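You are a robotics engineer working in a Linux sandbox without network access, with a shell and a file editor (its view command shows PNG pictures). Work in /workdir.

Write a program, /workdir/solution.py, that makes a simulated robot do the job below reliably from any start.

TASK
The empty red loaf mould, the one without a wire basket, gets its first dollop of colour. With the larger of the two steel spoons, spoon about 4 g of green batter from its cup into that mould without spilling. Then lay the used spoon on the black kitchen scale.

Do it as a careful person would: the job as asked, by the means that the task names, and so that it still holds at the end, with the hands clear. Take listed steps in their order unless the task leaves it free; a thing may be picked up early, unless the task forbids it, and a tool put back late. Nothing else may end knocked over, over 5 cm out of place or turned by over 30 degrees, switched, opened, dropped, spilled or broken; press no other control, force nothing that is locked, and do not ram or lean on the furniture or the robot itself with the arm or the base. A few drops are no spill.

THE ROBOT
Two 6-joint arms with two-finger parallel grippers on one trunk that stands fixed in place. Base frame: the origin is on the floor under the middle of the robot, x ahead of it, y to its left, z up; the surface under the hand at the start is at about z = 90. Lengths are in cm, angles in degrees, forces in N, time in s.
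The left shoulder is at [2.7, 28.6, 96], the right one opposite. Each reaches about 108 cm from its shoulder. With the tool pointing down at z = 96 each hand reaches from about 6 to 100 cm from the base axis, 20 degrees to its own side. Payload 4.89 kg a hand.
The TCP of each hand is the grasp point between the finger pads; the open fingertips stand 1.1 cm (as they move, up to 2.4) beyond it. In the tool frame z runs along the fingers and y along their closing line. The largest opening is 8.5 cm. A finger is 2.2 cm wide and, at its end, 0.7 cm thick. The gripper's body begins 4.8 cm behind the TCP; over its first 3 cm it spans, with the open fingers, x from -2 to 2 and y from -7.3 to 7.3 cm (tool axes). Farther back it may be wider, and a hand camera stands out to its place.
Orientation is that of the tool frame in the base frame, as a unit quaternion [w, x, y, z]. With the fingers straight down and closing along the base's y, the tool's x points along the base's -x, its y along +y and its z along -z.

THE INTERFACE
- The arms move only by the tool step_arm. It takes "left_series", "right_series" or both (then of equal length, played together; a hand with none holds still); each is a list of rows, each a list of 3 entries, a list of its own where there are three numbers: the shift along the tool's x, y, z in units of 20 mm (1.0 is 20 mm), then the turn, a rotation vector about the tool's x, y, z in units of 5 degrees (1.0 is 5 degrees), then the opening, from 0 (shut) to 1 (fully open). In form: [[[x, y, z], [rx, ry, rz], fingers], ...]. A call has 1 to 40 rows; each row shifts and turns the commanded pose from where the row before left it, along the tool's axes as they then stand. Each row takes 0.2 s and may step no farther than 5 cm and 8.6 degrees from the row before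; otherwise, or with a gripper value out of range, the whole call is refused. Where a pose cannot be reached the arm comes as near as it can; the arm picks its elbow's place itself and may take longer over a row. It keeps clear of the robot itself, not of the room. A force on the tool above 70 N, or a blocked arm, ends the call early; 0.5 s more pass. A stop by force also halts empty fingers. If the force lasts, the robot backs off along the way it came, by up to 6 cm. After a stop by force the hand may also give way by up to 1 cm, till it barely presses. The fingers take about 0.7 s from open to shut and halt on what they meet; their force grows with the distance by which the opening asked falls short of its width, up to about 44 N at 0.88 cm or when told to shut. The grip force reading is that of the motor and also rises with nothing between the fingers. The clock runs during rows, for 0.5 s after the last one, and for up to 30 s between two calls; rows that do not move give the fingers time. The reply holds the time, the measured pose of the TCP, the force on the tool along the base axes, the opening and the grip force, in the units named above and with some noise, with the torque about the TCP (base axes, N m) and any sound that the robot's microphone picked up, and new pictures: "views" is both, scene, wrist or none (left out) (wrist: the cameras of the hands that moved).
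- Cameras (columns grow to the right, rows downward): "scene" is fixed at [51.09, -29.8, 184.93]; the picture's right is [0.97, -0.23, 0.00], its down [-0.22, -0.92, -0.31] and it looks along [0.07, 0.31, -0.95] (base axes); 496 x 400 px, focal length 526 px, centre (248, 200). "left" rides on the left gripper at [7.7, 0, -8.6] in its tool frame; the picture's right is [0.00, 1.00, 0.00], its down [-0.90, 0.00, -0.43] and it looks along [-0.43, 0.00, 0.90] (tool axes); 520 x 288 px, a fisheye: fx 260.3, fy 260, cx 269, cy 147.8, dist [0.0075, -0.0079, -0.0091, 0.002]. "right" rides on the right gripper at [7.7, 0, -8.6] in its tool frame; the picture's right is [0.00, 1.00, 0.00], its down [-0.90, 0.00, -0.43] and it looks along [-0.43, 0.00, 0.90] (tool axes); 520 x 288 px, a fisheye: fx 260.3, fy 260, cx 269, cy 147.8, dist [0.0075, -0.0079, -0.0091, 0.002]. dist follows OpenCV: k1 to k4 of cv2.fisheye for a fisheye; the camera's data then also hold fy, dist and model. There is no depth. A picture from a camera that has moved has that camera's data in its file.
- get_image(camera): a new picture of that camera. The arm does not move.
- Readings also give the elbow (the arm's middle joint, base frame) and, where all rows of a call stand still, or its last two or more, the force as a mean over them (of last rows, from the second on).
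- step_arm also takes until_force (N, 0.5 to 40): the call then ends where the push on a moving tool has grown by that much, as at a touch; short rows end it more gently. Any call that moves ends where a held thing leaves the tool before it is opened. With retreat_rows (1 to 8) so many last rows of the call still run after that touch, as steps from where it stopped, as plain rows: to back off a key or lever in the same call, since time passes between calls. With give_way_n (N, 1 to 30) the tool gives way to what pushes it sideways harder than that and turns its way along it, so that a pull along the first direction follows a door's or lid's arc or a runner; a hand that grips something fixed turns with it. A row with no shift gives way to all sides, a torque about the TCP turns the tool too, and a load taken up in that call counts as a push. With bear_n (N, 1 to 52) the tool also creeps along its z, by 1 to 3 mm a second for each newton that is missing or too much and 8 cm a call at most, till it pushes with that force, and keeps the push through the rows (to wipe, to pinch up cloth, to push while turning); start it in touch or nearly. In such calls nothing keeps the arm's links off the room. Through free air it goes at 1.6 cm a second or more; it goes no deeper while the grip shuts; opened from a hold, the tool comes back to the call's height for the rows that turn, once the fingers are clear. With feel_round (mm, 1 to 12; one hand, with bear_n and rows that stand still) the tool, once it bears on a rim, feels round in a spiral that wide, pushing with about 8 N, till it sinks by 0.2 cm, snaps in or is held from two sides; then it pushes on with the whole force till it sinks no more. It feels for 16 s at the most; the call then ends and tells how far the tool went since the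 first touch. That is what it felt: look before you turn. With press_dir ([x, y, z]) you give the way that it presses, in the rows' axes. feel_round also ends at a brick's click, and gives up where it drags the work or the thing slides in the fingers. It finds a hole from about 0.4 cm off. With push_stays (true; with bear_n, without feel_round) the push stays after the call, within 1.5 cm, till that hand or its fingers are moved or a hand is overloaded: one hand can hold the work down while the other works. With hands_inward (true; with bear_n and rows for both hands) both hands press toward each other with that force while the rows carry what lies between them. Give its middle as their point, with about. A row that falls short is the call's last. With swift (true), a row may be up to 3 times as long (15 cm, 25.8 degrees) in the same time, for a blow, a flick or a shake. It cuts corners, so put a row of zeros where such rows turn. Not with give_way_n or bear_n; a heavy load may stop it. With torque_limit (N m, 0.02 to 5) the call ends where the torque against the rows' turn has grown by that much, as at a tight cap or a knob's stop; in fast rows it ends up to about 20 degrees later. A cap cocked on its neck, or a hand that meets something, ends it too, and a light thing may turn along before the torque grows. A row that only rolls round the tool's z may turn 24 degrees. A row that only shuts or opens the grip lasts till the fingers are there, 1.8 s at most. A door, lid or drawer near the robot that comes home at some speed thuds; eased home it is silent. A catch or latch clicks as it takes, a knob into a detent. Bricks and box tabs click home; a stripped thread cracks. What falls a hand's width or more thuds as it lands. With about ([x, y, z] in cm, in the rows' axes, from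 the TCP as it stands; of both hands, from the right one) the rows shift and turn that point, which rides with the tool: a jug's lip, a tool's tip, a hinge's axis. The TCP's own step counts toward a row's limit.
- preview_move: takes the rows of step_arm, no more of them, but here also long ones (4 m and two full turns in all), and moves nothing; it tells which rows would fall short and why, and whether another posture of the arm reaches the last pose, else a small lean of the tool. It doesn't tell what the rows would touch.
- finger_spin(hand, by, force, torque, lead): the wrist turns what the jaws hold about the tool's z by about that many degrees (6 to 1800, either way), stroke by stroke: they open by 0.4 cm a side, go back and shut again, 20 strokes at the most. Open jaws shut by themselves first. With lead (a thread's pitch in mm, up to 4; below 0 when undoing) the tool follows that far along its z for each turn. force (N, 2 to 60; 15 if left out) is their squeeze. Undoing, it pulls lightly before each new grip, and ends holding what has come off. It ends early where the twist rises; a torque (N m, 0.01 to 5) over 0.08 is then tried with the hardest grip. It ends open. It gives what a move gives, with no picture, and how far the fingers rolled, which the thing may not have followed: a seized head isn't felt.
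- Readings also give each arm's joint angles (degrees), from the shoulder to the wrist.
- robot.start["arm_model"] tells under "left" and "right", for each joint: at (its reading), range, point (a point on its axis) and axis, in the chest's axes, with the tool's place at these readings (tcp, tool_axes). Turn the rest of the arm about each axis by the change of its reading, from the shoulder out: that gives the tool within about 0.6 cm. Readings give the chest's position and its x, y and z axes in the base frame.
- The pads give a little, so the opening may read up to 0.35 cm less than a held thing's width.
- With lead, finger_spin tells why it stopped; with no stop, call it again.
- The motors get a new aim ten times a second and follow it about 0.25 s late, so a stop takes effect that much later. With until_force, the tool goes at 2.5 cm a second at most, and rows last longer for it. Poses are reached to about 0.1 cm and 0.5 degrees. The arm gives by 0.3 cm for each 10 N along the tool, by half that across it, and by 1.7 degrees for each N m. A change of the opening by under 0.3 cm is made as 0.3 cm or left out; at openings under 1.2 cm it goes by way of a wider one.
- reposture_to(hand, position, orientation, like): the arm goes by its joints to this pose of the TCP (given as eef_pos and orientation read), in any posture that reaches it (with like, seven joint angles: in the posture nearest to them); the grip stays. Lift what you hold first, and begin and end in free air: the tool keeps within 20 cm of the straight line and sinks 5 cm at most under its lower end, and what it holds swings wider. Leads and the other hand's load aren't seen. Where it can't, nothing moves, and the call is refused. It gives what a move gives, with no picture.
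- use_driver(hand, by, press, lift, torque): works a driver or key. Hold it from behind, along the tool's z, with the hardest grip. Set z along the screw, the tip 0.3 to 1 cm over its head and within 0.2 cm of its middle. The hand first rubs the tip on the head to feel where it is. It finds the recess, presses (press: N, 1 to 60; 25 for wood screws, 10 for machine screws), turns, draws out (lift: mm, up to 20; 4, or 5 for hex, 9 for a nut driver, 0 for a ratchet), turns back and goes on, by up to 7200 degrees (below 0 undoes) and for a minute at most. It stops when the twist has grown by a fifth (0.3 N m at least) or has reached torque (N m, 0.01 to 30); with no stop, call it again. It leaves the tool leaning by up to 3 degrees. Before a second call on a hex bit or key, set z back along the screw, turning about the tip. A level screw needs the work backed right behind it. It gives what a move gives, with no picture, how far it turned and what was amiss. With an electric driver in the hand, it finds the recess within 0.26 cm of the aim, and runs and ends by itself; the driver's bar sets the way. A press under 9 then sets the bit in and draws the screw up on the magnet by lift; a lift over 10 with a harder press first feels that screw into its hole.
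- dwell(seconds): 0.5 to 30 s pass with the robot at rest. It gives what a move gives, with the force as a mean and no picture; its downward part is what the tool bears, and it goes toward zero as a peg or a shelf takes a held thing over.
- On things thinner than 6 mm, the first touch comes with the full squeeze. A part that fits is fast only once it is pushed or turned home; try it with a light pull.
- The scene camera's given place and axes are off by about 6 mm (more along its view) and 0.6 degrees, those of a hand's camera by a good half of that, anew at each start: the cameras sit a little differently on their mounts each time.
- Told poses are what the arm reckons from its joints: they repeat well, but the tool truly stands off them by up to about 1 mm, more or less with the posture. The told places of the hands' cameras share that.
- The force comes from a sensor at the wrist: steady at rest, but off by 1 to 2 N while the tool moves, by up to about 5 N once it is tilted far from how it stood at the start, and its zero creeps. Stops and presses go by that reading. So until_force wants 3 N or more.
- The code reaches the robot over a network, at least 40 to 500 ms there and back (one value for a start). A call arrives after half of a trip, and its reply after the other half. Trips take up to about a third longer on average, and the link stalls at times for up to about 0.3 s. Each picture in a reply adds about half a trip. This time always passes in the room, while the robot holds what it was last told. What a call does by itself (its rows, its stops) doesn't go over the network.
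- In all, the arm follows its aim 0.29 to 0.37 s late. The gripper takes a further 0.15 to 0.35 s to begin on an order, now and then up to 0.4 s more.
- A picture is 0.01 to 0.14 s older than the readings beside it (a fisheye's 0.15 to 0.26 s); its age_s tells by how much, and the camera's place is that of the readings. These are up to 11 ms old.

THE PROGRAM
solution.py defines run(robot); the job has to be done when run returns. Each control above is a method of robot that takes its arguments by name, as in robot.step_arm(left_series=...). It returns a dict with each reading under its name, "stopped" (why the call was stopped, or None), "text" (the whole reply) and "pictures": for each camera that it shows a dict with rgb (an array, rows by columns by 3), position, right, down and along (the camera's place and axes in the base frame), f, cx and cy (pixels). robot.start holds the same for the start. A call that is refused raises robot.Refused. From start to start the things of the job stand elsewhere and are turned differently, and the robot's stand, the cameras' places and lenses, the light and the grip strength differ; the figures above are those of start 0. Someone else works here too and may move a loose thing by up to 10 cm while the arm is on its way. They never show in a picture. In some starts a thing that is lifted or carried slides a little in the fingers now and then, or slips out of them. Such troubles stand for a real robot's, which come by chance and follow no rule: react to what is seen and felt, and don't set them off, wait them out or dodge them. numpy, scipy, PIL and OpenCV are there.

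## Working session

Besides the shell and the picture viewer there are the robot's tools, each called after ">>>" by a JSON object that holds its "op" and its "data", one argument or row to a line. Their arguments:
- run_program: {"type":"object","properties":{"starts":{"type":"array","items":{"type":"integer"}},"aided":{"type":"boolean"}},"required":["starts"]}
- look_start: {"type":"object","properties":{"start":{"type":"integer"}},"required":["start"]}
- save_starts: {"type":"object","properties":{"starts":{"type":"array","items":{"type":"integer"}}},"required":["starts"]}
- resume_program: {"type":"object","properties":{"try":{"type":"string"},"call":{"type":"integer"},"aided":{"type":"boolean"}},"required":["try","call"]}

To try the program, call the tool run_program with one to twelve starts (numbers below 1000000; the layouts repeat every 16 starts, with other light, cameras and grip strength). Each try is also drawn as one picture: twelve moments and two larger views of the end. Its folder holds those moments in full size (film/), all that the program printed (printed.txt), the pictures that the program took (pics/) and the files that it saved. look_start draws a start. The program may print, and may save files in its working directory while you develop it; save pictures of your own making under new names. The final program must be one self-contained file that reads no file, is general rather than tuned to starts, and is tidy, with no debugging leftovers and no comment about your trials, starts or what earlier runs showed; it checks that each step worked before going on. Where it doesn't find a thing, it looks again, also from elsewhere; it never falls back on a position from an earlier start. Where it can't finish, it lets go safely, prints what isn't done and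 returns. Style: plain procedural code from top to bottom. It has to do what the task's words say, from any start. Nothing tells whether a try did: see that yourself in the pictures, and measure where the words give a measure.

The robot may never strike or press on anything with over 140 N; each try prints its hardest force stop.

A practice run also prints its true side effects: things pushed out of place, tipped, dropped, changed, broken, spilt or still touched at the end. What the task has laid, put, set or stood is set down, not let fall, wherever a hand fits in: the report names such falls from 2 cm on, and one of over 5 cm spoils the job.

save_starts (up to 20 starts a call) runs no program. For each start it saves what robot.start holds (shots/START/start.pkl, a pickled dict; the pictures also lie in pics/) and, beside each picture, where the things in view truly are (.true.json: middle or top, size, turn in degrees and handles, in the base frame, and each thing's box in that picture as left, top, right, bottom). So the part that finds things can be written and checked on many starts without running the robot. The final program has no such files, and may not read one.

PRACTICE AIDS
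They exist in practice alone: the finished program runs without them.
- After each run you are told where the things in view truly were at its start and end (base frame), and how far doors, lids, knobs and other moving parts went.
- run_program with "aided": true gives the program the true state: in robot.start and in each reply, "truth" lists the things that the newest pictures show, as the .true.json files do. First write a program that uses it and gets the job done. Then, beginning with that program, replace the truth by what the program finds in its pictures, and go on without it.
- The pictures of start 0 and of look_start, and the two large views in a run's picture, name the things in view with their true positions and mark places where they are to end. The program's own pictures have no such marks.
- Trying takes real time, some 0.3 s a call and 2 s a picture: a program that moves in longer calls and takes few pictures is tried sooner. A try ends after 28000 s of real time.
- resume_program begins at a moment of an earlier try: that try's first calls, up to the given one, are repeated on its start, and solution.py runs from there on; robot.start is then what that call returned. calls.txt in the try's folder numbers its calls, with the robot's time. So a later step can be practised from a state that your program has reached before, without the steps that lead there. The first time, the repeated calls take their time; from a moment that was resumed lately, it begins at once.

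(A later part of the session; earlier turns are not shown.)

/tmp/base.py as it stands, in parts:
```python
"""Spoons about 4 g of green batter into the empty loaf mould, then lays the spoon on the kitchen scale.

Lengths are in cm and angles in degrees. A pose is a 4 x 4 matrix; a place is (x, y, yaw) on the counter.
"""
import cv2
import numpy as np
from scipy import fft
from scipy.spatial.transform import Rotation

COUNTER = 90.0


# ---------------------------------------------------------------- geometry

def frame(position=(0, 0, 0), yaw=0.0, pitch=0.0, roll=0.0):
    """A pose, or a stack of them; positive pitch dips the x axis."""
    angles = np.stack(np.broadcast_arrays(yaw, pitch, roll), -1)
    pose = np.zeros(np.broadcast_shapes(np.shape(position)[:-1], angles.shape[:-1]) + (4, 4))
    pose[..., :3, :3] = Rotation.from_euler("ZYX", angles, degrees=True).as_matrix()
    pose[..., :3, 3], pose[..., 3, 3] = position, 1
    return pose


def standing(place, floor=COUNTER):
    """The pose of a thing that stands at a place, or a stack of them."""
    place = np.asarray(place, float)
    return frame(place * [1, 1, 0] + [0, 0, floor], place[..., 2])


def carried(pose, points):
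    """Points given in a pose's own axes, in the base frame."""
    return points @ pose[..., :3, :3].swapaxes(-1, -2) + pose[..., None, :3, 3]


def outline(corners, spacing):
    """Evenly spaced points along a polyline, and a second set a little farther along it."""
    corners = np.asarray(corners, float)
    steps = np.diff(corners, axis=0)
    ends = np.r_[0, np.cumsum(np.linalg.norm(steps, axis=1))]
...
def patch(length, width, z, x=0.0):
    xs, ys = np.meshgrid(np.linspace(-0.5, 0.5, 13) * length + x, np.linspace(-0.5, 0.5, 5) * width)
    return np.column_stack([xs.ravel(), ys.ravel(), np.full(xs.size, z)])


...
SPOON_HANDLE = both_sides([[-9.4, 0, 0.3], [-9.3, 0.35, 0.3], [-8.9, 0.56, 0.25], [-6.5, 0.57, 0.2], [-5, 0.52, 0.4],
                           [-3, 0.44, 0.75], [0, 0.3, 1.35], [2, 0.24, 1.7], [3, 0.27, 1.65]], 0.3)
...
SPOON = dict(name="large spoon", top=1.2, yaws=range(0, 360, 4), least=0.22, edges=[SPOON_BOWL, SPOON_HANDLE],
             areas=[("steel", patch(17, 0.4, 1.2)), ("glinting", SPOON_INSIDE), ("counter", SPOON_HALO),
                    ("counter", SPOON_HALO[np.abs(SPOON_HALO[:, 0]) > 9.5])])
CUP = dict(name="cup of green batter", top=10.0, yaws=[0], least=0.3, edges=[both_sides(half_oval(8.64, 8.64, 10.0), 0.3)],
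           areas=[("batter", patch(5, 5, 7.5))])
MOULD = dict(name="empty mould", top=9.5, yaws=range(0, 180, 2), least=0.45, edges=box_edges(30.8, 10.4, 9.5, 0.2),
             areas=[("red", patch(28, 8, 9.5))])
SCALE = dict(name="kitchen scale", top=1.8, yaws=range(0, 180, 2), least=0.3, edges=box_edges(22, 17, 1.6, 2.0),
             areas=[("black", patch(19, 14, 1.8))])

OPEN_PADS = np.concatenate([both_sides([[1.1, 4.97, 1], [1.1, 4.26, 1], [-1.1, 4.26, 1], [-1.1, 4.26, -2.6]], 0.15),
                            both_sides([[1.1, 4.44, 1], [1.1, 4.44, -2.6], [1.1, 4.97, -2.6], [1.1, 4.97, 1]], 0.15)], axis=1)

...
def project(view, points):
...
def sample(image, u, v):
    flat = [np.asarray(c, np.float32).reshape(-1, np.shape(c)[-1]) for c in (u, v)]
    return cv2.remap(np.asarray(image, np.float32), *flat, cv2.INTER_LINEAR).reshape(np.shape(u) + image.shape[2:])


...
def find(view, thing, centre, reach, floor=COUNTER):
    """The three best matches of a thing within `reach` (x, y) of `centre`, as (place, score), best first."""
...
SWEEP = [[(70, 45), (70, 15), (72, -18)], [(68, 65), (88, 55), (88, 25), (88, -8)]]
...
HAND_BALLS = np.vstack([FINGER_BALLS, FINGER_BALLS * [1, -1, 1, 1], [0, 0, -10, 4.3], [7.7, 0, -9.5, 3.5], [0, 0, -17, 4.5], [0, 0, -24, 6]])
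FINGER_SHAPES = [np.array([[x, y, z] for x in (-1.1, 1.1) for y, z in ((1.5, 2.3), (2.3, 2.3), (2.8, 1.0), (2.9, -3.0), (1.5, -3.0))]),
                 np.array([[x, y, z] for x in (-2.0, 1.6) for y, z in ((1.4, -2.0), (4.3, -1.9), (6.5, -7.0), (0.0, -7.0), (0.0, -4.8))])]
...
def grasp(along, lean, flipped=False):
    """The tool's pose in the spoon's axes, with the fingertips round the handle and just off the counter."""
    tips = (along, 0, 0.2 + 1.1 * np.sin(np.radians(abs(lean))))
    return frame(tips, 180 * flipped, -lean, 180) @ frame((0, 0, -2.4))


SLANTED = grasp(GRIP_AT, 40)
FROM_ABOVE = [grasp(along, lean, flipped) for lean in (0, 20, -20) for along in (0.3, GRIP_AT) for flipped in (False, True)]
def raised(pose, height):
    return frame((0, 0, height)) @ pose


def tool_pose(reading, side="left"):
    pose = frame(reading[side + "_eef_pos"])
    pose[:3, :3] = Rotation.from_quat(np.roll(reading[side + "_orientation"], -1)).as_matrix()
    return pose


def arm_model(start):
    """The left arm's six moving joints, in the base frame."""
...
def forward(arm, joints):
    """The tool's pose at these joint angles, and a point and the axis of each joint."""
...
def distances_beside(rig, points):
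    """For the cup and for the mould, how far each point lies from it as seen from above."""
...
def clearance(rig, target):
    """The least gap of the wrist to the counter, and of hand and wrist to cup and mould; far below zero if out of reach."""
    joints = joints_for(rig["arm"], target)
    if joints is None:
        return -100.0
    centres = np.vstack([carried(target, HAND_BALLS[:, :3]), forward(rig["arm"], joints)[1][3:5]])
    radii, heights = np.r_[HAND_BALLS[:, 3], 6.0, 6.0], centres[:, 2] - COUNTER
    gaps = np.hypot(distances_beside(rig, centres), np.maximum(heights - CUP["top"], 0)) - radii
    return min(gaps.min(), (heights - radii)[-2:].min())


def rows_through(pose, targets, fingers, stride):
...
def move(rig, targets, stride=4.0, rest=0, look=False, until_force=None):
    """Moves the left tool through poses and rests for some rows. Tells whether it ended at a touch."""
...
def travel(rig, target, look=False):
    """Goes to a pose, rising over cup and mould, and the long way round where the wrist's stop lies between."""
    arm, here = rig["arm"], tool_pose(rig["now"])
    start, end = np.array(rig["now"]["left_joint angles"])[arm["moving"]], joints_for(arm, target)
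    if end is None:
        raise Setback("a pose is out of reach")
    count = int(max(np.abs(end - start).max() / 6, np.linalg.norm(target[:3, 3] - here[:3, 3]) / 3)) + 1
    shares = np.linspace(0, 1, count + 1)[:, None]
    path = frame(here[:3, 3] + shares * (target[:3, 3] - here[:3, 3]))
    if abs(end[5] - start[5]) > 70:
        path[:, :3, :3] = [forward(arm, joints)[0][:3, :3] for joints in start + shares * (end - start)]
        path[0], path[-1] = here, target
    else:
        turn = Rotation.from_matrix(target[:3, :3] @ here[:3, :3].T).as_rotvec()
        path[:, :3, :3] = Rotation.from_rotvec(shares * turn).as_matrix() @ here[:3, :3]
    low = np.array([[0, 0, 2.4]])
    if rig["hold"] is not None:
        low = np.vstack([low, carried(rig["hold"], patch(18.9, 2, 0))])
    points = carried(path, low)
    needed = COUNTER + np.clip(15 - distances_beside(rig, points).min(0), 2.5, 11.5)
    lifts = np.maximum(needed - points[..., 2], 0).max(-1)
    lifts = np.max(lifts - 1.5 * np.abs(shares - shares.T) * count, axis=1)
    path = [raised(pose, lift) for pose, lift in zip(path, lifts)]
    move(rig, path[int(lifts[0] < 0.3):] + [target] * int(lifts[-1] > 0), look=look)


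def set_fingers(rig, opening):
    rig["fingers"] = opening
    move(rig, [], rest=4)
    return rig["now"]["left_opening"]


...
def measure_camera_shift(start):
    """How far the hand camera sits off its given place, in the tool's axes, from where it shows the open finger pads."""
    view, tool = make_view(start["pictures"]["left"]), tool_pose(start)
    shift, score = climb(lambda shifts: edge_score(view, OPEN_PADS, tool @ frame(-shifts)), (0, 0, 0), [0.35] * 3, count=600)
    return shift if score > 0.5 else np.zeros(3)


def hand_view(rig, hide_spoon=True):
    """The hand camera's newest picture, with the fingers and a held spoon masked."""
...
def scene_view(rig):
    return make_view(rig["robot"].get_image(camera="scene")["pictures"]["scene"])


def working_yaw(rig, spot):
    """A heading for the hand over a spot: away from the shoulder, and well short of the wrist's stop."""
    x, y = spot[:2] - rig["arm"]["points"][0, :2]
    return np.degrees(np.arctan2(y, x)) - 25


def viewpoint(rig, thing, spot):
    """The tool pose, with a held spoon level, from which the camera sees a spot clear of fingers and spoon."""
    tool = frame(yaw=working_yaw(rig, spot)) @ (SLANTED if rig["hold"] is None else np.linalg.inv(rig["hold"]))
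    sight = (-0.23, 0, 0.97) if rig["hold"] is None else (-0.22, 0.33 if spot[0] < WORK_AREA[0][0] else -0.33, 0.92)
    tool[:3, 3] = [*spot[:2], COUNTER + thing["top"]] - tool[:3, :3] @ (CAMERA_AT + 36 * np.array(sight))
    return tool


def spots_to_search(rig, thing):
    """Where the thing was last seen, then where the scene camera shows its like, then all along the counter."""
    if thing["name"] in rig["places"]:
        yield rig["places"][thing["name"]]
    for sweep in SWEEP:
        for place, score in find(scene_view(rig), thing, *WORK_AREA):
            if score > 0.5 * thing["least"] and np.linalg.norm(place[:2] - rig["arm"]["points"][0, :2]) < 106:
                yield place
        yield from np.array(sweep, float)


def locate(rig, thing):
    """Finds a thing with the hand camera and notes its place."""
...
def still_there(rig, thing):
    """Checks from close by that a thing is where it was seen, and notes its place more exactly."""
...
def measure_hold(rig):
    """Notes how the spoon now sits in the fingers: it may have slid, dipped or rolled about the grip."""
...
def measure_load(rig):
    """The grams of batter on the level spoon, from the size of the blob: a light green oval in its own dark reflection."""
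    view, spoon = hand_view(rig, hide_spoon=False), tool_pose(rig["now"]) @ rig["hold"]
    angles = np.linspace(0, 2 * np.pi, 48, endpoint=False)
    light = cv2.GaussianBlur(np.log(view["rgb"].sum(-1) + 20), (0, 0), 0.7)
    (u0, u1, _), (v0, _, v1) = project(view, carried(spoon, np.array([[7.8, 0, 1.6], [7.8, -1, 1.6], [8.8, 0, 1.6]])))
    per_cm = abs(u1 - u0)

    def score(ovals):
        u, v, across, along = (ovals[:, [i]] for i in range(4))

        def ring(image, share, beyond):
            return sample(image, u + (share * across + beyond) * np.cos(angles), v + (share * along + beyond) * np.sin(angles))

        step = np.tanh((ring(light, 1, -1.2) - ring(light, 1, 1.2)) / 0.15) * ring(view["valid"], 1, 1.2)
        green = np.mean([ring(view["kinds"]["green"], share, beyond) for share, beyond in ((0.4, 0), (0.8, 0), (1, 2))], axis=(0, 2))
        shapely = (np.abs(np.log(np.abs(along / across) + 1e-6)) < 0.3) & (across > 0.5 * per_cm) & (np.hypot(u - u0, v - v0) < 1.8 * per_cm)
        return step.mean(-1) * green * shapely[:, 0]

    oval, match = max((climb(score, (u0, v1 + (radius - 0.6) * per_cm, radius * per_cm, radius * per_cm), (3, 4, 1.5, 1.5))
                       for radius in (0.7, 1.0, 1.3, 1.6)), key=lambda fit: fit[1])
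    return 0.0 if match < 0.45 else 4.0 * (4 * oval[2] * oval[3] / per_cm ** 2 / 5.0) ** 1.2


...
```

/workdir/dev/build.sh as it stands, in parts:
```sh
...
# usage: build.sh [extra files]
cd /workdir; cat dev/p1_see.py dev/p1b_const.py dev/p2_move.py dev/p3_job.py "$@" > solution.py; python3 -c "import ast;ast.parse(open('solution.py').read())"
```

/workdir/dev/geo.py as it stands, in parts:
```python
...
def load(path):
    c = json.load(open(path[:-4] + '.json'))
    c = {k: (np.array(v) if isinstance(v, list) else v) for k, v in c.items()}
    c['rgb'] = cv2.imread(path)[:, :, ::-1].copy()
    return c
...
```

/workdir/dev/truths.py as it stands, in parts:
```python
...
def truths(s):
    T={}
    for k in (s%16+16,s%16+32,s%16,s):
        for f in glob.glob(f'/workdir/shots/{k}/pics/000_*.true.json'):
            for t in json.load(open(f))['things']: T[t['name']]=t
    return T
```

View /workdir/v/a.png

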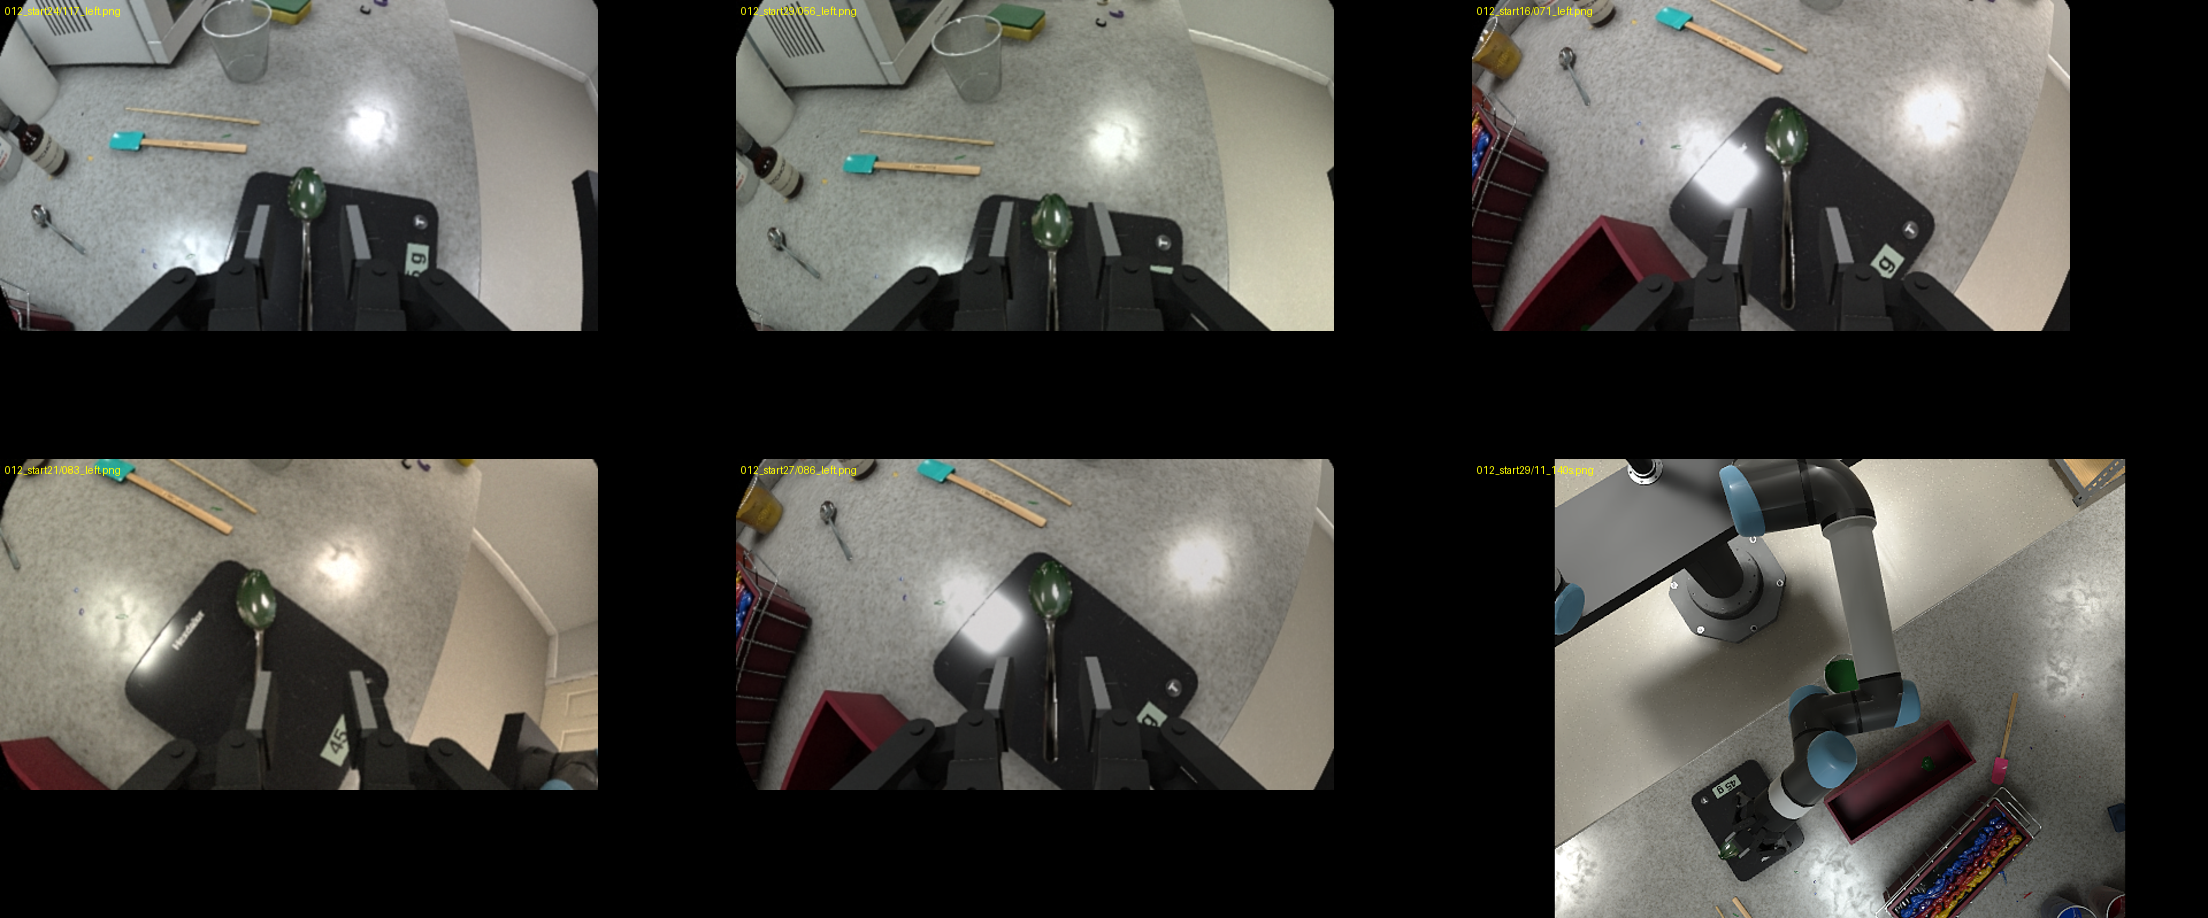

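```bash
cd /workdir; mkdir -p old; cp dev/p*.py dev/dbg.py old/
python3 - <<'E'
import re
p1=open('dev/p1_see.py').read()
head_old=p1[:p1.index("# ---------------------------------------------------------------- geometry")]
head='''"""Spoons about 4 g of green batter into the empty loaf mould, then lays the spoon on the kitchen scale.

The left hand does the work. Lengths are in cm and angles in degrees. A pose is a 4 x 4 matrix; a place is
(x, y, yaw) on the counter. `rig` holds the robot, its newest reading and what is known about the things.
"""
import cv2
import numpy as np
from scipy import fft
from scipy.spatial.transform import Rotation

WANTED_GRAMS = 4.0
COUNTER = 90.0
WORK_AREA = np.array([75.0, 15.0]), (30, 60)  # its middle and half its size
SWEEPS = [[(70, 45), (70, 15), (72, -18)], [(68, 65), (88, 55), (88, 25), (88, -8)]]
RIGHT_HAND_REST = np.array([36.0, -58.0, 120.0])
LIFT = 13.0  # a height that clears cup and mould
AJAR = 0.35  # the opening for going round the spoon's handle
GRIP_AT = -2.6  # where the handle is gripped, from the middle of the spoon
BOWL = np.array([6.45, 0.0, 1.6])  # the middle of the bowl's rim, in the spoon's axes

# The hand in the tool's axes: its camera, balls (x, y, z, radius) that enclose it, and the hulls of a finger.
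CAMERA_AT = np.array([7.7, 0.0, -8.6])
FINGER_BALLS = np.array([[0, 1.9, 1.3, 1.3], [0, 3.3, -2.2, 1.9], [0, 4.8, -5.0, 1.4], [0, 5.6, -7.1, 1.4]])
HAND_BALLS = np.vstack([FINGER_BALLS, FINGER_BALLS * [1, -1, 1, 1],
                        [0, 0, -10, 4.3], [7.7, 0, -9.5, 3.5], [0, 0, -17, 4.5], [0, 0, -24, 6]])
FINGER_HULLS = [np.array([[x, y, z] for x in (-1.1, 1.1) for y, z in ((1.5, 2.3), (2.3, 2.3), (2.8, 1), (2.9, -3), (1.5, -3))]),
                np.array([[x, y, z] for x in (-2.0, 1.6) for y, z in ((1.4, -2), (4.3, -1.9), (6.5, -7), (0, -7), (0, -4.8))])]


class Setback(Exception):
    """A step went wrong in a way that another look and another go can mend."""


class Unfinished(Exception):
    """The job cannot be finished."""


'''
p1=p1.replace(head_old,head)
p1=p1.replace('''
OPEN_PADS =''','''USED_SPOON = dict(SPOON, name="used spoon", areas=[("steel", patch(17, 0.4, 1.2))])

OPEN_PADS =''')
open('dev/p1_see.py','w').write(p1)

p2=open('dev/p2_move.py').read()
p2=p2.replace("FINGER_SHAPES","FINGER_HULLS").replace("in SWEEP:","in SWEEPS:")
p2=p2.replace('''    centres = np.vstack([carried(target, HAND_BALLS[:, :3]), forward(rig["arm"], joints)[1][3:5]])
    radii, heights = np.r_[HAND_BALLS[:, 3], 6.0, 6.0], centres[:, 2] - COUNTER
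    gaps = np.hypot(distances_beside(rig, centres), np.maximum(heights - CUP["top"], 0)) - radii
    return min(gaps.min(), (heights - radii)[-2:].min())''','''    wrist = np.linspace(*forward(rig["arm"], joints)[1][3:5], 3)
    centres = np.vstack([carried(target, HAND_BALLS[:, :3]), wrist])
    radii, heights = np.r_[HAND_BALLS[:, 3], [7.0] * 3], centres[:, 2] - COUNTER
    gaps = np.hypot(distances_beside(rig, centres), np.maximum(heights - CUP["top"], 0)) - radii
    return min(gaps.min(), (heights - radii)[-3:].min())''')
p2=p2.replace('''    needed = COUNTER + np.clip(15 - distances_beside(rig, points).min(0), 2.5, 11.5)
''','''    berth = 25 if target[2, 3] > COUNTER + CUP["top"] else 15
    needed = COUNTER + np.clip(berth - distances_beside(rig, points).min(0), 2.5, 11.5)
''')
p2=p2.replace('''    return 0.0 if match < 0.45 else 4.0 * (4 * oval[2] * oval[3] / per_cm ** 2 / 5.0) ** 1.2''',
'''    return 0.0 if match < 0.45 else 0.85 * (2 * oval[2] / per_cm) * (2 * oval[3] / per_cm)''')
open('dev/p2_move.py','w').write(p2)
E
rm dev/p1b_const.py
sed -i 's# dev/p1b_const.py##' dev/build.sh
cat > dev/p3_job.py <<'E'


# ---------------------------------------------------------------- taking the spoon

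def room_to_grip(rig, place, way):
    """The clearance of a grasp of the spoon, allowing for some error in its yaw; negative if the arm cannot do it."""
    targets = [standing(place + [0, 0, turn]) @ way for turn in (-3, 3)]
    return min(clearance(rig, pose) for pose in [*targets, raised(targets[0], LIFT)])


def can_grip_slanted(rig, place):
    """Only with the wrist on the robot's side of the spoon, clear of tall things, and on the working side of its stop."""
    off_working = (place[2] - working_yaw(rig, place) + 180) % 360 - 180
    return np.cos(np.radians(place[2])) > 0.55 and off_working < 30 and room_to_grip(rig, place, SLANTED) > 1.5


def free_places(rig, place):
    """Places on the bare counter where the spoon could lie with its handle toward the robot, nearest first."""
    views = [hand_view(rig), scene_view(rig)]
    cup, scale = (rig["places"][thing["name"]] for thing in (CUP, SCALE))
    taken = np.vstack([carried(standing(place), SPOON_HANDLE[0]), carried(standing(cup), CUP["edges"][0][0]),
                       carried(standing(scale), SCALE["edges"][1][0])])
    grid = np.meshgrid(place[0] + np.arange(-20, 21, 2), place[1] + np.arange(-24, 25, 2), [-45, -30])
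    places = np.column_stack([values.ravel() for values in grid])
    points = carried(standing(places), patch(24, 7, 0))
    local = carried(np.linalg.inv(standing(place)), points)
    bare = np.max([sample(view["kinds"]["counter"], *project(view, points)) for view in views], axis=0)
    bare[(np.abs(local[..., :2]) < (11, 3.5)).all(-1)] = 1
    inland = points[..., 0].min(-1) - taken[:, 0].min()
    cost = np.linalg.norm(places[:, :2] - place[:2], axis=1) + 150 * (1 - bare.mean(-1)) + 2 * np.maximum(2 - inland, 0)
    return [places[i] for i in np.argsort(cost) if inland[i] > -2 and bare[i].mean() > 0.7]


def ways_to_grip(rig, place):
    """The grasps that fit, best first. One from above comes with a place to lay the spoon, where the slanted one fits."""
    if can_grip_slanted(rig, place):
        yield SLANTED, place
    rooms = [min(room_to_grip(rig, place, way), 2.5) for way in FROM_ABOVE]
    goals = free_places(rig, place)[:40]
    for index in np.argsort(np.negative(rooms), kind="stable"):
        for goal in goals if rooms[index] > -0.5 else []:
            if room_to_grip(rig, goal, FROM_ABOVE[index]) > 1.5 and all(
                    can_grip_slanted(rig, goal + [0, 0, turn]) for turn in (-5, 5)):
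                yield FROM_ABOVE[index], goal
                break


def pick_up(rig, way):
    """Grips the spoon's handle and lifts it."""
    target = standing(rig["places"][SPOON["name"]]) @ way
    travel(rig, raised(target, LIFT))
    move(rig, [raised(target, 3.5)], look=True)
    if not still_there(rig, SPOON):
        raise Setback("the spoon is no longer where it was seen")
    spoon = standing(rig["places"][SPOON["name"]])
    target = spoon @ way
    rig["grasps_tried"] += 1
    move(rig, [raised(target, 2.0), raised(target, -0.6)], stride=0.3, until_force=4)
    height = tool_pose(rig["now"])[2, 3] - target[2, 3] + 0.25
    if height > 0.6:
        raise Setback("the fingers met something above the counter")
    move(rig, [raised(target, max(height, -0.1))])
    if not 0.5 < set_fingers(rig, 0.0) < 1.5:
        raise Setback("the fingers did not close on the handle")
    rig.update(hold=np.linalg.inv(tool_pose(rig["now"])) @ spoon, slip=np.zeros(6), grasps_tried=0)
    move(rig, [raised(target, 1.0), raised(target, 3.0)], stride=2.0)


def set_down(rig, target):
    """Lowers the hand toward a pose till the spoon rests, lets go and lifts the hand away."""
    travel(rig, raised(target, 3.0))
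    for force in (3, 6):
        touched = move(rig, [raised(target, -1.2)], stride=0.25, until_force=force)
        height = tool_pose(rig["now"])[2, 3] - target[2, 3]
        if height < 0.8:
            break
    if not touched or height > 2:
        raise Setback("the spoon did not come to rest where it should")
    rig["hold"] = None
    set_fingers(rig, AJAR)
    move(rig, [raised(tool_pose(rig["now"]), height) for height in (1.5, LIFT)], stride=2.5)


def take_spoon(rig):
    """Ends with the spoon in the slanted grasp. One that points the wrong way is laid round first, and one that
    leans to a side is laid flat, since it would turn over in the fingers."""
    for attempt in range(5):
        ways = list(islice(ways_to_grip(rig, locate(rig, SPOON)), rig["grasps_tried"] + 1))
        if not ways:
            raise Unfinished("there is no room to take the spoon by its handle")
        way, goal = ways[rig["grasps_tried"] % len(ways)]
        pick_up(rig, way)
        if way is SLANTED and measure_hold(rig) and abs(rig["slip"][5]) < 9 + 2 * attempt:
            return
        rig["places"][SPOON["name"]] = goal
        set_down(rig, standing(goal) @ frame(roll=-np.clip(rig["slip"][5], -15, 15)) @ way)
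    raise Unfinished("the spoon does not sit well in the fingers")


# ---------------------------------------------------------------- spooning
# A stroke is a list of keys for the middle of the spoon's bowl: (rows to get there, ahead, height, pitch, roll).

OVER_CUP = (5, -1.0, 13.5, 0, 0)
DIP = [(8, -1.0, 13.0, 50, 0), (5, 0.8, 5.6, 50, 0), (2, 0.8, 5.6, 50, 0), (3, 0.5, 8.7, 32, 0)]
OVER_MOULD = (6, 0, 13.7, 0, 0)
POUR = [(6, 0, 8.7, 25, 0), (12, 0, 7.2, 45, 80), (15, 0, 7.2, 45, 80), (12, 0, 8.7, 25, 0)]


def tool_for(rig, station, ahead, height, pitch, roll):
    """The tool pose that puts the spoon's bowl `ahead` of a station and at a height over it."""
    return station @ frame((ahead, 0, height), 0, pitch, roll) @ frame(-BOWL) @ np.linalg.inv(rig["hold"])


def plan_stroke(rig, options):
    """The tool poses of the first of some (station, stroke) options that leaves the arm room, else of the roomiest."""
    best = 0.0, None, None
    for station, keys in options:
        room = min(clearance(rig, tool_for(rig, station, *key[1:])) for key in keys)
        best = max(best, (room, station, np.array(keys)), key=lambda option: option[0])
        if room > 1.2:
            break
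    _, station, keys = best
    if station is None:
        raise Unfinished("the arm has no room to work with the spoon")
    steps = [np.linspace(last[1:], key[1:], int(key[0]) + 1)[1:] for last, key in zip(keys, keys[1:])]
    return [tool_for(rig, station, *values) for values in np.vstack([keys[0, 1:], *steps])]


def hover_over(rig, thing, options, *settings):
    """Brings the level bowl over a thing and makes sure of the thing's place and of the grip. Gives the stroke from there."""
    for _ in range(5):
        travel(rig, plan_stroke(rig, options(rig, *settings))[0], look=True)
        measure_hold(rig)
        if still_there(rig, thing):
            return plan_stroke(rig, options(rig, *settings))
        locate(rig, thing)
    raise Unfinished(f"the {thing['name']} does not stay where it is seen")


def ways_at_cup(rig, keys):
    cup = rig["places"][CUP["name"]]
    for rise in (0, 0.5, 1.0, 1.5):
        for turn in (0, 12, -12):
            yield standing([*cup[:2], working_yaw(rig, cup) + turn], COUNTER + rise), [OVER_CUP, *keys, OVER_CUP]


def ways_to_pour(rig):
    mould = standing(rig["places"][MOULD["name"]])
    for rise in (0, 1.5, 3.0):
        for spot in carried(mould, np.array([[along, 0, 0] for along in (0, 4, -4, 8, -8)])):
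            for turn in (0, 10, -10, 18):
                yield standing([*spot[:2], working_yaw(rig, spot) + turn], COUNTER + rise), [OVER_MOULD, *POUR, OVER_MOULD]


def ways_to_lay(rig):
    """Across the middle of the pan, beyond the display; with the bowl a little down where the wrist needs to be higher."""
    scale = standing(rig["places"][SCALE["name"]])
    pan = max(carried(scale, np.array([[1.8, 0, 0], [-1.8, 0, 0]])), key=lambda point: point[0])
    for pitch in range(0, 35, 4):
        for yaw in (-50, -60, -40, -70):
            yield standing([*pan[:2], yaw]), [(0, BOWL[0], 14, 0, 0), (1, BOWL[0], SCALE["top"] + BOWL[2], pitch, 0)]


def scoop(rig):
    """Fills the bowl and lets the excess run back into the cup; the steeper the tilt, the less stays on the spoon."""
    grams, tilt = 0.0, 30.0
    for attempt in range(8):
        drain = [(4, -1.0, 12.5, tilt, 0), (10, -1.0, 12.5, tilt, 0)]
        move(rig, hover_over(rig, CUP, ways_at_cup, DIP + drain if grams < WANTED_GRAMS else drain), look=True)
        measure_hold(rig)
        grams = measure_load(rig)
        if abs(grams - WANTED_GRAMS) < 0.55 + 0.1 * attempt:
            print(f"The spoon holds about {grams:.1f} g of batter.")
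            return
        tilt = np.clip(tilt + np.clip(4 * (grams - WANTED_GRAMS), -7, 5), 12, 48)
    raise Unfinished("the spoon does not bring up the right amount of batter")


def dollop_in_mould(rig):
    """Looks past the spoon, from either side, for green on the mould's floor."""
    here, floor = tool_pose(rig["now"]), standing(rig["places"][MOULD["name"]])
    points = np.vstack([patch(26, 1.5, 0.6) + [x, y, 0] for x in (-0.7, 0, 0.7) for y in (-2, 0, 2)])
    for aside in (4, -4, 0):
        move(rig, [here @ frame((0, aside, 0))], look=True)
        view = hand_view(rig)
        if sample(view["kinds"]["green"], *project(view, carried(floor, points))).sum() > 4:
            return True
    return False


def pour(rig):
    """Tips the batter into the mould, and checks that it has left the spoon and lies in there."""
    for _ in range(3):
        path = hover_over(rig, MOULD, ways_to_pour)
        rig["tipped"] = True
        move(rig, path, look=True)
        measure_hold(rig)
        if measure_load(rig) == 0:
            break
    else:
        raise Unfinished("the batter does not come off the spoon")
    if not dollop_in_mould(rig):
        raise Unfinished("no batter is to be seen in the mould")
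    rig["served"] = True


def spoon_on_scale(rig):
    scale = rig["places"][SCALE["name"]]
    travel(rig, viewpoint(rig, SCALE, scale), look=True)
    return find(hand_view(rig), USED_SPOON, scale, (7, 6), COUNTER + SCALE["top"])[0][1] > USED_SPOON["least"]


def lay_on_scale(rig):
    set_down(rig, hover_over(rig, SCALE, ways_to_lay)[-1])
    if not spoon_on_scale(rig):
        raise Setback("the spoon is not to be seen on the scale")


def put_back(rig):
    set_down(rig, standing(rig["places"][SPOON["name"]]) @ np.linalg.inv(rig["hold"]))


# ---------------------------------------------------------------- the job

def set_up(robot):
    """Takes the right hand out of the way and sets the left fingers ajar."""
    rig = dict(robot=robot, arm=arm_model(robot.start), camera_shift=measure_camera_shift(robot.start), places={},
               fingers=AJAR, hold=None, slip=np.zeros(6), grasps_tried=0, tipped=False, served=False)
    right = tool_pose(robot.start, "right")
    rows = rows_through(right, [frame(RIGHT_HAND_REST - right[:3, 3]) @ right], 1.0, 4.0)
    rig["now"] = robot.step_arm(right_series=rows, left_series=[[[0, 0, 0], [0, 0, 0], AJAR]] * len(rows))
    return rig


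def back_off(rig):
    """Lifts the hand straight up above the things, and opens it if it is empty."""
    if rig["hold"] is None:
        set_fingers(rig, AJAR)
    here = tool_pose(rig["now"])
    move(rig, [raised(here, max(COUNTER + 17 - here[2, 3], 0))], stride=2.0)


def work(rig):
    """Does those steps of the job that are still open."""
    for thing in (SCALE, MOULD, CUP):
        if thing["name"] not in rig["places"]:
            locate(rig, thing)
    if rig["hold"] is None:
        if rig["served"] and spoon_on_scale(rig):
            return
        take_spoon(rig)
    if not rig["tipped"]:
        scoop(rig)
    if not rig["served"]:
        pour(rig)
    lay_on_scale(rig)


def let_go(rig):
    """Frees the hand: a spoon that it still holds goes on the scale, or else back where it lay."""
    for put_away in (lay_on_scale, put_back):
        try:
            back_off(rig)
            if rig["hold"] is not None:
                put_away(rig)
                return put_away is lay_on_scale
        except (Setback, Unfinished, rig["robot"].Refused) as trouble:
            print("While letting go:", trouble)
    return False


def run(robot):
    rig = set_up(robot)
    for attempt in range(15):
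        try:
            if attempt:
                back_off(rig)
            work(rig)
            print("The batter is in the mould and the spoon lies on the scale.")
            return
        except (Setback, robot.Refused) as setback:
            print("Setback:", setback)
        except Unfinished as reason:
            print("Giving up:", reason)
            break
    laid = let_go(rig)
    if not rig["served"]:
        print("Not done: spooning the batter into the mould.")
    if not laid:
        print("Not done: laying the spoon on the scale.")
E
sed -i 's/^import cv2$/from itertools import islice\n\nimport cv2/' dev/p1_see.py
dev/build.sh; cp solution.py /tmp/base.py; cat dev/t_plan.py
```

```text
import sys, pickle, time
sys.path.insert(0,'dev'); from truths import truths; import geo
exec(open('solution.py').read())
np.set_printoptions(precision=1, suppress=True, linewidth=200)
for s in range(16):
    d=pickle.load(open(f'shots/{s}/start.pkl','rb')); T=truths(s)
    P=lambda n,a=0:np.array([*T[n]['centre'][:2],T[n]['yaw']+a])
    class R:
        def get_image(self,camera): return d
    rig=dict(robot=R(),now=d,arm=arm_model(d),hold=None,camera_shift=np.zeros(3),places={CUP['name']:P('cup of green batter'),MOULD['name']:P('empty loaf mould'),SCALE['name']:P('kitchen scale',90)})
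    sp=P('spoon'); t0=time.time()
    out=f"{s} {sp} direct {can_grip_slanted(rig,sp)} {clearance(rig,standing(sp)@SLANTED):.1f}"
    if not can_grip_slanted(rig,sp):
        try:
            way,goal=plan_turn(rig,sp); out+=f" way {[i for i,w in enumerate(FROM_ABOVE) if w is way]} {room_to_grip(rig,sp,way):.1f} goal {goal} cl {clearance(rig,standing(goal)@SLANTED):.1f}"
        except Unfinished as e: out+=str(e)
    print(out,f'{time.time()-t0:.1f}s')
```

```bash
cd /workdir; cat > dev/t_plan.py <<'E'
import sys, pickle, time
sys.path.insert(0,'dev'); from truths import truths; import geo
exec(open('/tmp/base.py').read().replace("    _, station, keys = best\n","    _, station, keys = best; global BEST; BEST=best\n"))
np.set_printoptions(precision=1, suppress=True, linewidth=200)
def hold(s,d):
    pivot=frame((GRIP_AT,0,.8)); return np.linalg.inv(SLANTED)@pivot@frame((-s,0,0),0,d,0)@np.linalg.inv(pivot)
for s in range(16):
    d=pickle.load(open(f'shots/{s}/start.pkl','rb')); T=truths(s)
    P=lambda n,a=0:np.array([*T[n]['centre'][:2],T[n]['yaw']+a])
    class R:
        def get_image(self,camera): return d
    rig=dict(robot=R(),now=d,arm=arm_model(d),hold=None,camera_shift=np.zeros(3),places={CUP['name']:P('cup of green batter'),MOULD['name']:P('empty loaf mould'),SCALE['name']:P('kitchen scale',90)})
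    sp=P('spoon'); t0=time.time()
    ways=list(islice(ways_to_grip(rig,sp),2))
    out=f"{s} {sp} "+" ".join("S" if w is SLANTED else f"{[i for i,x in enumerate(FROM_ABOVE) if w is x]}{g}" for w,g in ways)
    for h in ((0,0),(1.5,10),(3,20)):
        rig['hold']=hold(*h); out+=f"\n     {h}"
        for name,opt in (('dip',ways_at_cup(rig,DIP)),('pour',ways_to_pour(rig)),('lay',ways_to_lay(rig))):
            try:
                plan_stroke(rig,opt); r,st,k=BEST
                out+=f" | {name} {r:.1f} rise {st[2,3]-90:.1f} yaw {np.degrees(np.arctan2(st[1,0],st[0,0])):.0f}"+(f" pitch {k[-1,3]:.0f}" if name=='lay' else f" dy {st[1,3]-rig['places'][MOULD['name']][1]:.0f}" if name=='pour' else '')
            except Unfinished: out+=f" | {name} FAIL"
    print(out,f'{time.time()-t0:.1f}s')
E
python3 dev/t_plan.py
```

```text
0 [58.9 10.6 74. ] [0][ 68.9  28.6 -45. ] [1][ 68.9  28.6 -45. ]
     (0, 0) | dip 2.1 rise 0.0 yaw -69 | pour 1.6 rise 0.0 yaw -55 dy 0 | lay 1.8 rise 0.0 yaw -50 pitch 8
     (1.5, 10) | dip 1.5 rise 0.5 yaw -69 | pour 1.2 rise 0.0 yaw -32 dy 8 | lay 2.1 rise 0.0 yaw -60 pitch 12
     (3, 20) | dip 1.4 rise 1.0 yaw -69 | pour 1.3 rise 1.5 yaw -55 dy 0 | lay 1.6 rise 0.0 yaw -70 pitch 16 1.4s
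1 [ 78.7  62.1 -85. ] [0][ 78.7  62.1 -30. ] [1][ 78.7  62.1 -30. ]
     (0, 0) | dip 2.1 rise 0.0 yaw -51 | pour 1.5 rise 0.0 yaw -49 dy 0 | lay 2.6 rise 0.0 yaw -50 pitch 4
     (1.5, 10) | dip 1.5 rise 0.5 yaw -51 | pour 2.1 rise 1.5 yaw -49 dy 0 | lay 1.4 rise 0.0 yaw -70 pitch 8
     (3, 20) | dip 1.4 rise 1.0 yaw -51 | pour 1.3 rise 1.5 yaw -49 dy 0 | lay 1.2 rise 0.0 yaw -60 pitch 16 1.2s
2 [61.  44.5 16. ] [1][ 65.   38.5 -45. ] [3][ 65.   38.5 -45. ]
     (0, 0) | dip 2.1 rise 0.0 yaw -55 | pour 1.5 rise 0.0 yaw -54 dy 0 | lay 3.4 rise 0.0 yaw -60 pitch 4
     (1.5, 10) | dip 1.5 rise 0.5 yaw -55 | pour 2.1 rise 1.5 yaw -54 dy 0 | lay 1.6 rise 0.0 yaw -60 pitch 8
     (3, 20) | dip 1.4 rise 1.0 yaw -55 | pour 1.3 rise 1.5 yaw -54 dy 0 | lay 2.5 rise 0.0 yaw -60 pitch 16 1.6s
3 [ 79.5  56.4 -36. ] S [0][ 79.5  56.4 -45. ]
     (0, 0) | dip 2.1 rise 0.0 yaw -51 | pour 1.5 rise 0.0 yaw -48 dy 0 | lay 3.0 rise 0.0 yaw -50 pitch 4
     (1.5, 10) | dip 1.5 rise 0.5 yaw -51 | pour 2.1 rise 1.5 yaw -48 dy 0 | lay 1.2 rise 0.0 yaw -50 pitch 8
     (3, 20) | dip 1.4 rise 1.0 yaw -51 | pour 1.3 rise 1.5 yaw -48 dy 0 | lay 1.5 rise 0.0 yaw -50 pitch 16 1.0s
4 [ 80.8  50.6 131. ] [0][ 80.8  50.6 -30. ] [1][ 80.8  50.6 -30. ]
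     (0, 0) | dip 2.1 rise 0.0 yaw -54 | pour 1.5 rise 0.0 yaw -52 dy 0 | lay 2.4 rise 0.0 yaw -50 pitch 4
     (1.5, 10) | dip 1.5 rise 0.5 yaw -54 | pour 2.1 rise 1.5 yaw -52 dy 0 | lay 2.8 rise 0.0 yaw -50 pitch 12
     (3, 20) | dip 1.4 rise 1.0 yaw -54 | pour 1.3 rise 1.5 yaw -52 dy 0 | lay 1.7 rise 0.0 yaw -70 pitch 16 1.4s
5 [63.6 46.  42. ] [0][ 69.6  46.  -45. ] [1][ 69.6  46.  -45. ]
     (0, 0) | dip 2.1 rise 0.0 yaw -48 | pour 1.5 rise 0.0 yaw -50 dy 0 | lay 5.7 rise 0.0 yaw -50 pitch 0
     (1.5, 10) | dip 1.5 rise 0.5 yaw -48 | pour 2.1 rise 1.5 yaw -50 dy 0 | lay 3.2 rise 0.0 yaw -50 pitch 0
     (3, 20) | dip 1.4 rise 1.0 yaw -48 | pour 1.3 rise 1.5 yaw -50 dy 0 | lay 1.2 rise 0.0 yaw -60 pitch 4 0.9s
6 [74.3 46.2 14. ] [1][ 76.3  46.2 -45. ] [3][ 76.3  46.2 -45. ]
     (0, 0) | dip 2.1 rise 0.0 yaw -51 | pour 1.5 rise 0.0 yaw -55 dy 0 | lay 3.0 rise 0.0 yaw -50 pitch 0
     (1.5, 10) | dip 1.5 rise 0.5 yaw -51 | pour 2.1 rise 1.5 yaw -55 dy 0 | lay 2.3 rise 0.0 yaw -60 pitch 4
     (3, 20) | dip 1.4 rise 1.0 yaw -51 | pour 1.3 rise 1.5 yaw -55 dy 0 | lay 1.5 rise 0.0 yaw -60 pitch 8 1.3s
7 [90.7 48.2 31. ] [2][ 90.7  48.2 -30. ] [3][ 90.7  48.2 -30. ]
     (0, 0) | dip 2.1 rise 0.0 yaw -64 | pour 1.5 rise 0.0 yaw -50 dy 0 | lay 1.5 rise 0.0 yaw -50 pitch 0
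     (1.5, 10) | dip 1.5 rise 0.5 yaw -64 | pour 2.1 rise 1.5 yaw -50 dy 0 | lay 2.0 rise 0.0 yaw -50 pitch 8
     (3, 20) | dip 1.4 rise 1.0 yaw -64 | pour 1.3 rise 1.5 yaw -50 dy 0 | lay 1.9 rise 0.0 yaw -60 pitch 16 1.5s
8 [94.1 46.2 22. ] [9][ 94.1  46.2 -30. ] [11][ 94.1  46.2 -30. ]
     (0, 0) | dip 2.1 rise 0.0 yaw -55 | pour 1.5 rise 0.0 yaw -50 dy 0 | lay 2.3 rise 0.0 yaw -50 pitch 4
     (1.5, 10) | dip 1.5 rise 0.5 yaw -55 | pour 2.1 rise 1.5 yaw -50 dy 0 | lay 2.8 rise 0.0 yaw -50 pitch 12
     (3, 20) | dip 1.4 rise 1.0 yaw -55 | pour 1.3 rise 1.5 yaw -50 dy 0 | lay 1.7 rise 0.0 yaw -70 pitch 16 1.4s
9 [ 69.1  53.1 -42. ] S [0][ 69.1  53.1 -45. ]
     (0, 0) | dip 2.1 rise 0.0 yaw -63 | pour 1.5 rise 0.0 yaw -52 dy 0 | lay 2.1 rise 0.0 yaw -50 pitch 4
     (1.5, 10) | dip 1.5 rise 0.5 yaw -63 | pour 2.1 rise 1.5 yaw -52 dy 0 | lay 2.8 rise 0.0 yaw -60 pitch 12
     (3, 20) | dip 1.4 rise 1.0 yaw -63 | pour 1.3 rise 1.5 yaw -52 dy 0 | lay 1.6 rise 0.0 yaw -70 pitch 16 1.2s
10 [  77.1   56.3 -177. ] [0][ 77.1  56.3 -30. ] [1][ 77.1  56.3 -30. ]
     (0, 0) | dip 2.1 rise 0.0 yaw -62 | pour 1.6 rise 0.0 yaw -50 dy 0 | lay 2.2 rise 0.0 yaw -50 pitch 4
     (1.5, 10) | dip 1.5 rise 0.5 yaw -62 | pour 1.2 rise 0.0 yaw -27 dy 8 | lay 1.3 rise 0.0 yaw -70 pitch 8
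     (3, 20) | dip 1.4 rise 1.0 yaw -62 | pour 1.3 rise 1.5 yaw -50 dy 0 | lay 1.8 rise 0.0 yaw -70 pitch 16 1.3s
11 [59.3 22.3 88. ] [5][ 73.3  34.3 -30. ] [7][ 73.3  34.3 -30. ]
     (0, 0) | dip 2.1 rise 0.0 yaw -48 | pour 1.5 rise 0.0 yaw -52 dy 0 | lay 3.2 rise 0.0 yaw -50 pitch 0
     (1.5, 10) | dip 1.5 rise 0.5 yaw -48 | pour 2.1 rise 1.5 yaw -52 dy 0 | lay 1.9 rise 0.0 yaw -50 pitch 0
     (3, 20) | dip 1.4 rise 1.0 yaw -48 | pour 1.3 rise 1.5 yaw -52 dy 0 | lay 2.1 rise 0.0 yaw -60 pitch 12 1.3s
12 [72.2 35.8 55. ] [0][ 72.2  35.8 -45. ] [1][ 72.2  35.8 -45. ]
     (0, 0) | dip 2.1 rise 0.0 yaw -53 | pour 1.5 rise 0.0 yaw -53 dy 0 | lay 1.7 rise 0.0 yaw -50 pitch 0
     (1.5, 10) | dip 1.5 rise 0.5 yaw -53 | pour 2.1 rise 1.5 yaw -53 dy 0 | lay 2.7 rise 0.0 yaw -50 pitch 8
     (3, 20) | dip 1.4 rise 1.0 yaw -53 | pour 1.3 rise 1.5 yaw -53 dy 0 | lay 1.2 rise 0.0 yaw -60 pitch 12 1.4s
13 [ 72.   46.1 -38. ] S [0][ 74.   46.1 -45. ]
     (0, 0) | dip 2.1 rise 0.0 yaw -51 | pour 1.6 rise 0.0 yaw -46 dy 0 | lay 1.3 rise 0.0 yaw -70 pitch 0
     (1.5, 10) | dip 1.5 rise 0.5 yaw -51 | pour 1.2 rise 0.0 yaw -23 dy 8 | lay 1.8 rise 0.0 yaw -70 pitch 8
     (3, 20) | dip 1.4 rise 1.0 yaw -51 | pour 1.3 rise 1.5 yaw -46 dy 0 | lay 1.2 rise 0.0 yaw -50 pitch 16 1.2s
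14 [ 62.6  52.8 127. ] [0][ 70.6  48.8 -45. ] [1][ 70.6  48.8 -45. ]
     (0, 0) | dip 2.1 rise 0.0 yaw -66 | pour 1.5 rise 0.0 yaw -51 dy 0 | lay 2.1 rise 0.0 yaw -50 pitch 4
     (1.5, 10) | dip 1.5 rise 0.5 yaw -66 | pour 2.1 rise 1.5 yaw -51 dy 0 | lay 2.5 rise 0.0 yaw -50 pitch 12
     (3, 20) | dip 1.4 rise 1.0 yaw -66 | pour 1.3 rise 1.5 yaw -51 dy 0 | lay 1.7 rise 0.0 yaw -70 pitch 16 1.0s
15 [65.5 34.7 40. ] [0][ 71.5  34.7 -45. ] [1][ 71.5  34.7 -45. ]
     (0, 0) | dip 2.1 rise 0.0 yaw -63 | pour 1.5 rise 0.0 yaw -55 dy 0 | lay 2.1 rise 0.0 yaw -50 pitch 4
     (1.5, 10) | dip 1.5 rise 0.5 yaw -63 | pour 2.1 rise 1.5 yaw -55 dy 0 | lay 2.7 rise 0.0 yaw -60 pitch 12
     (3, 20) | dip 1.4 rise 1.0 yaw -63 | pour 1.3 rise 1.5 yaw -55 dy 0 | lay 1.5 rise 0.0 yaw -70 pitch 16 0.9s
```

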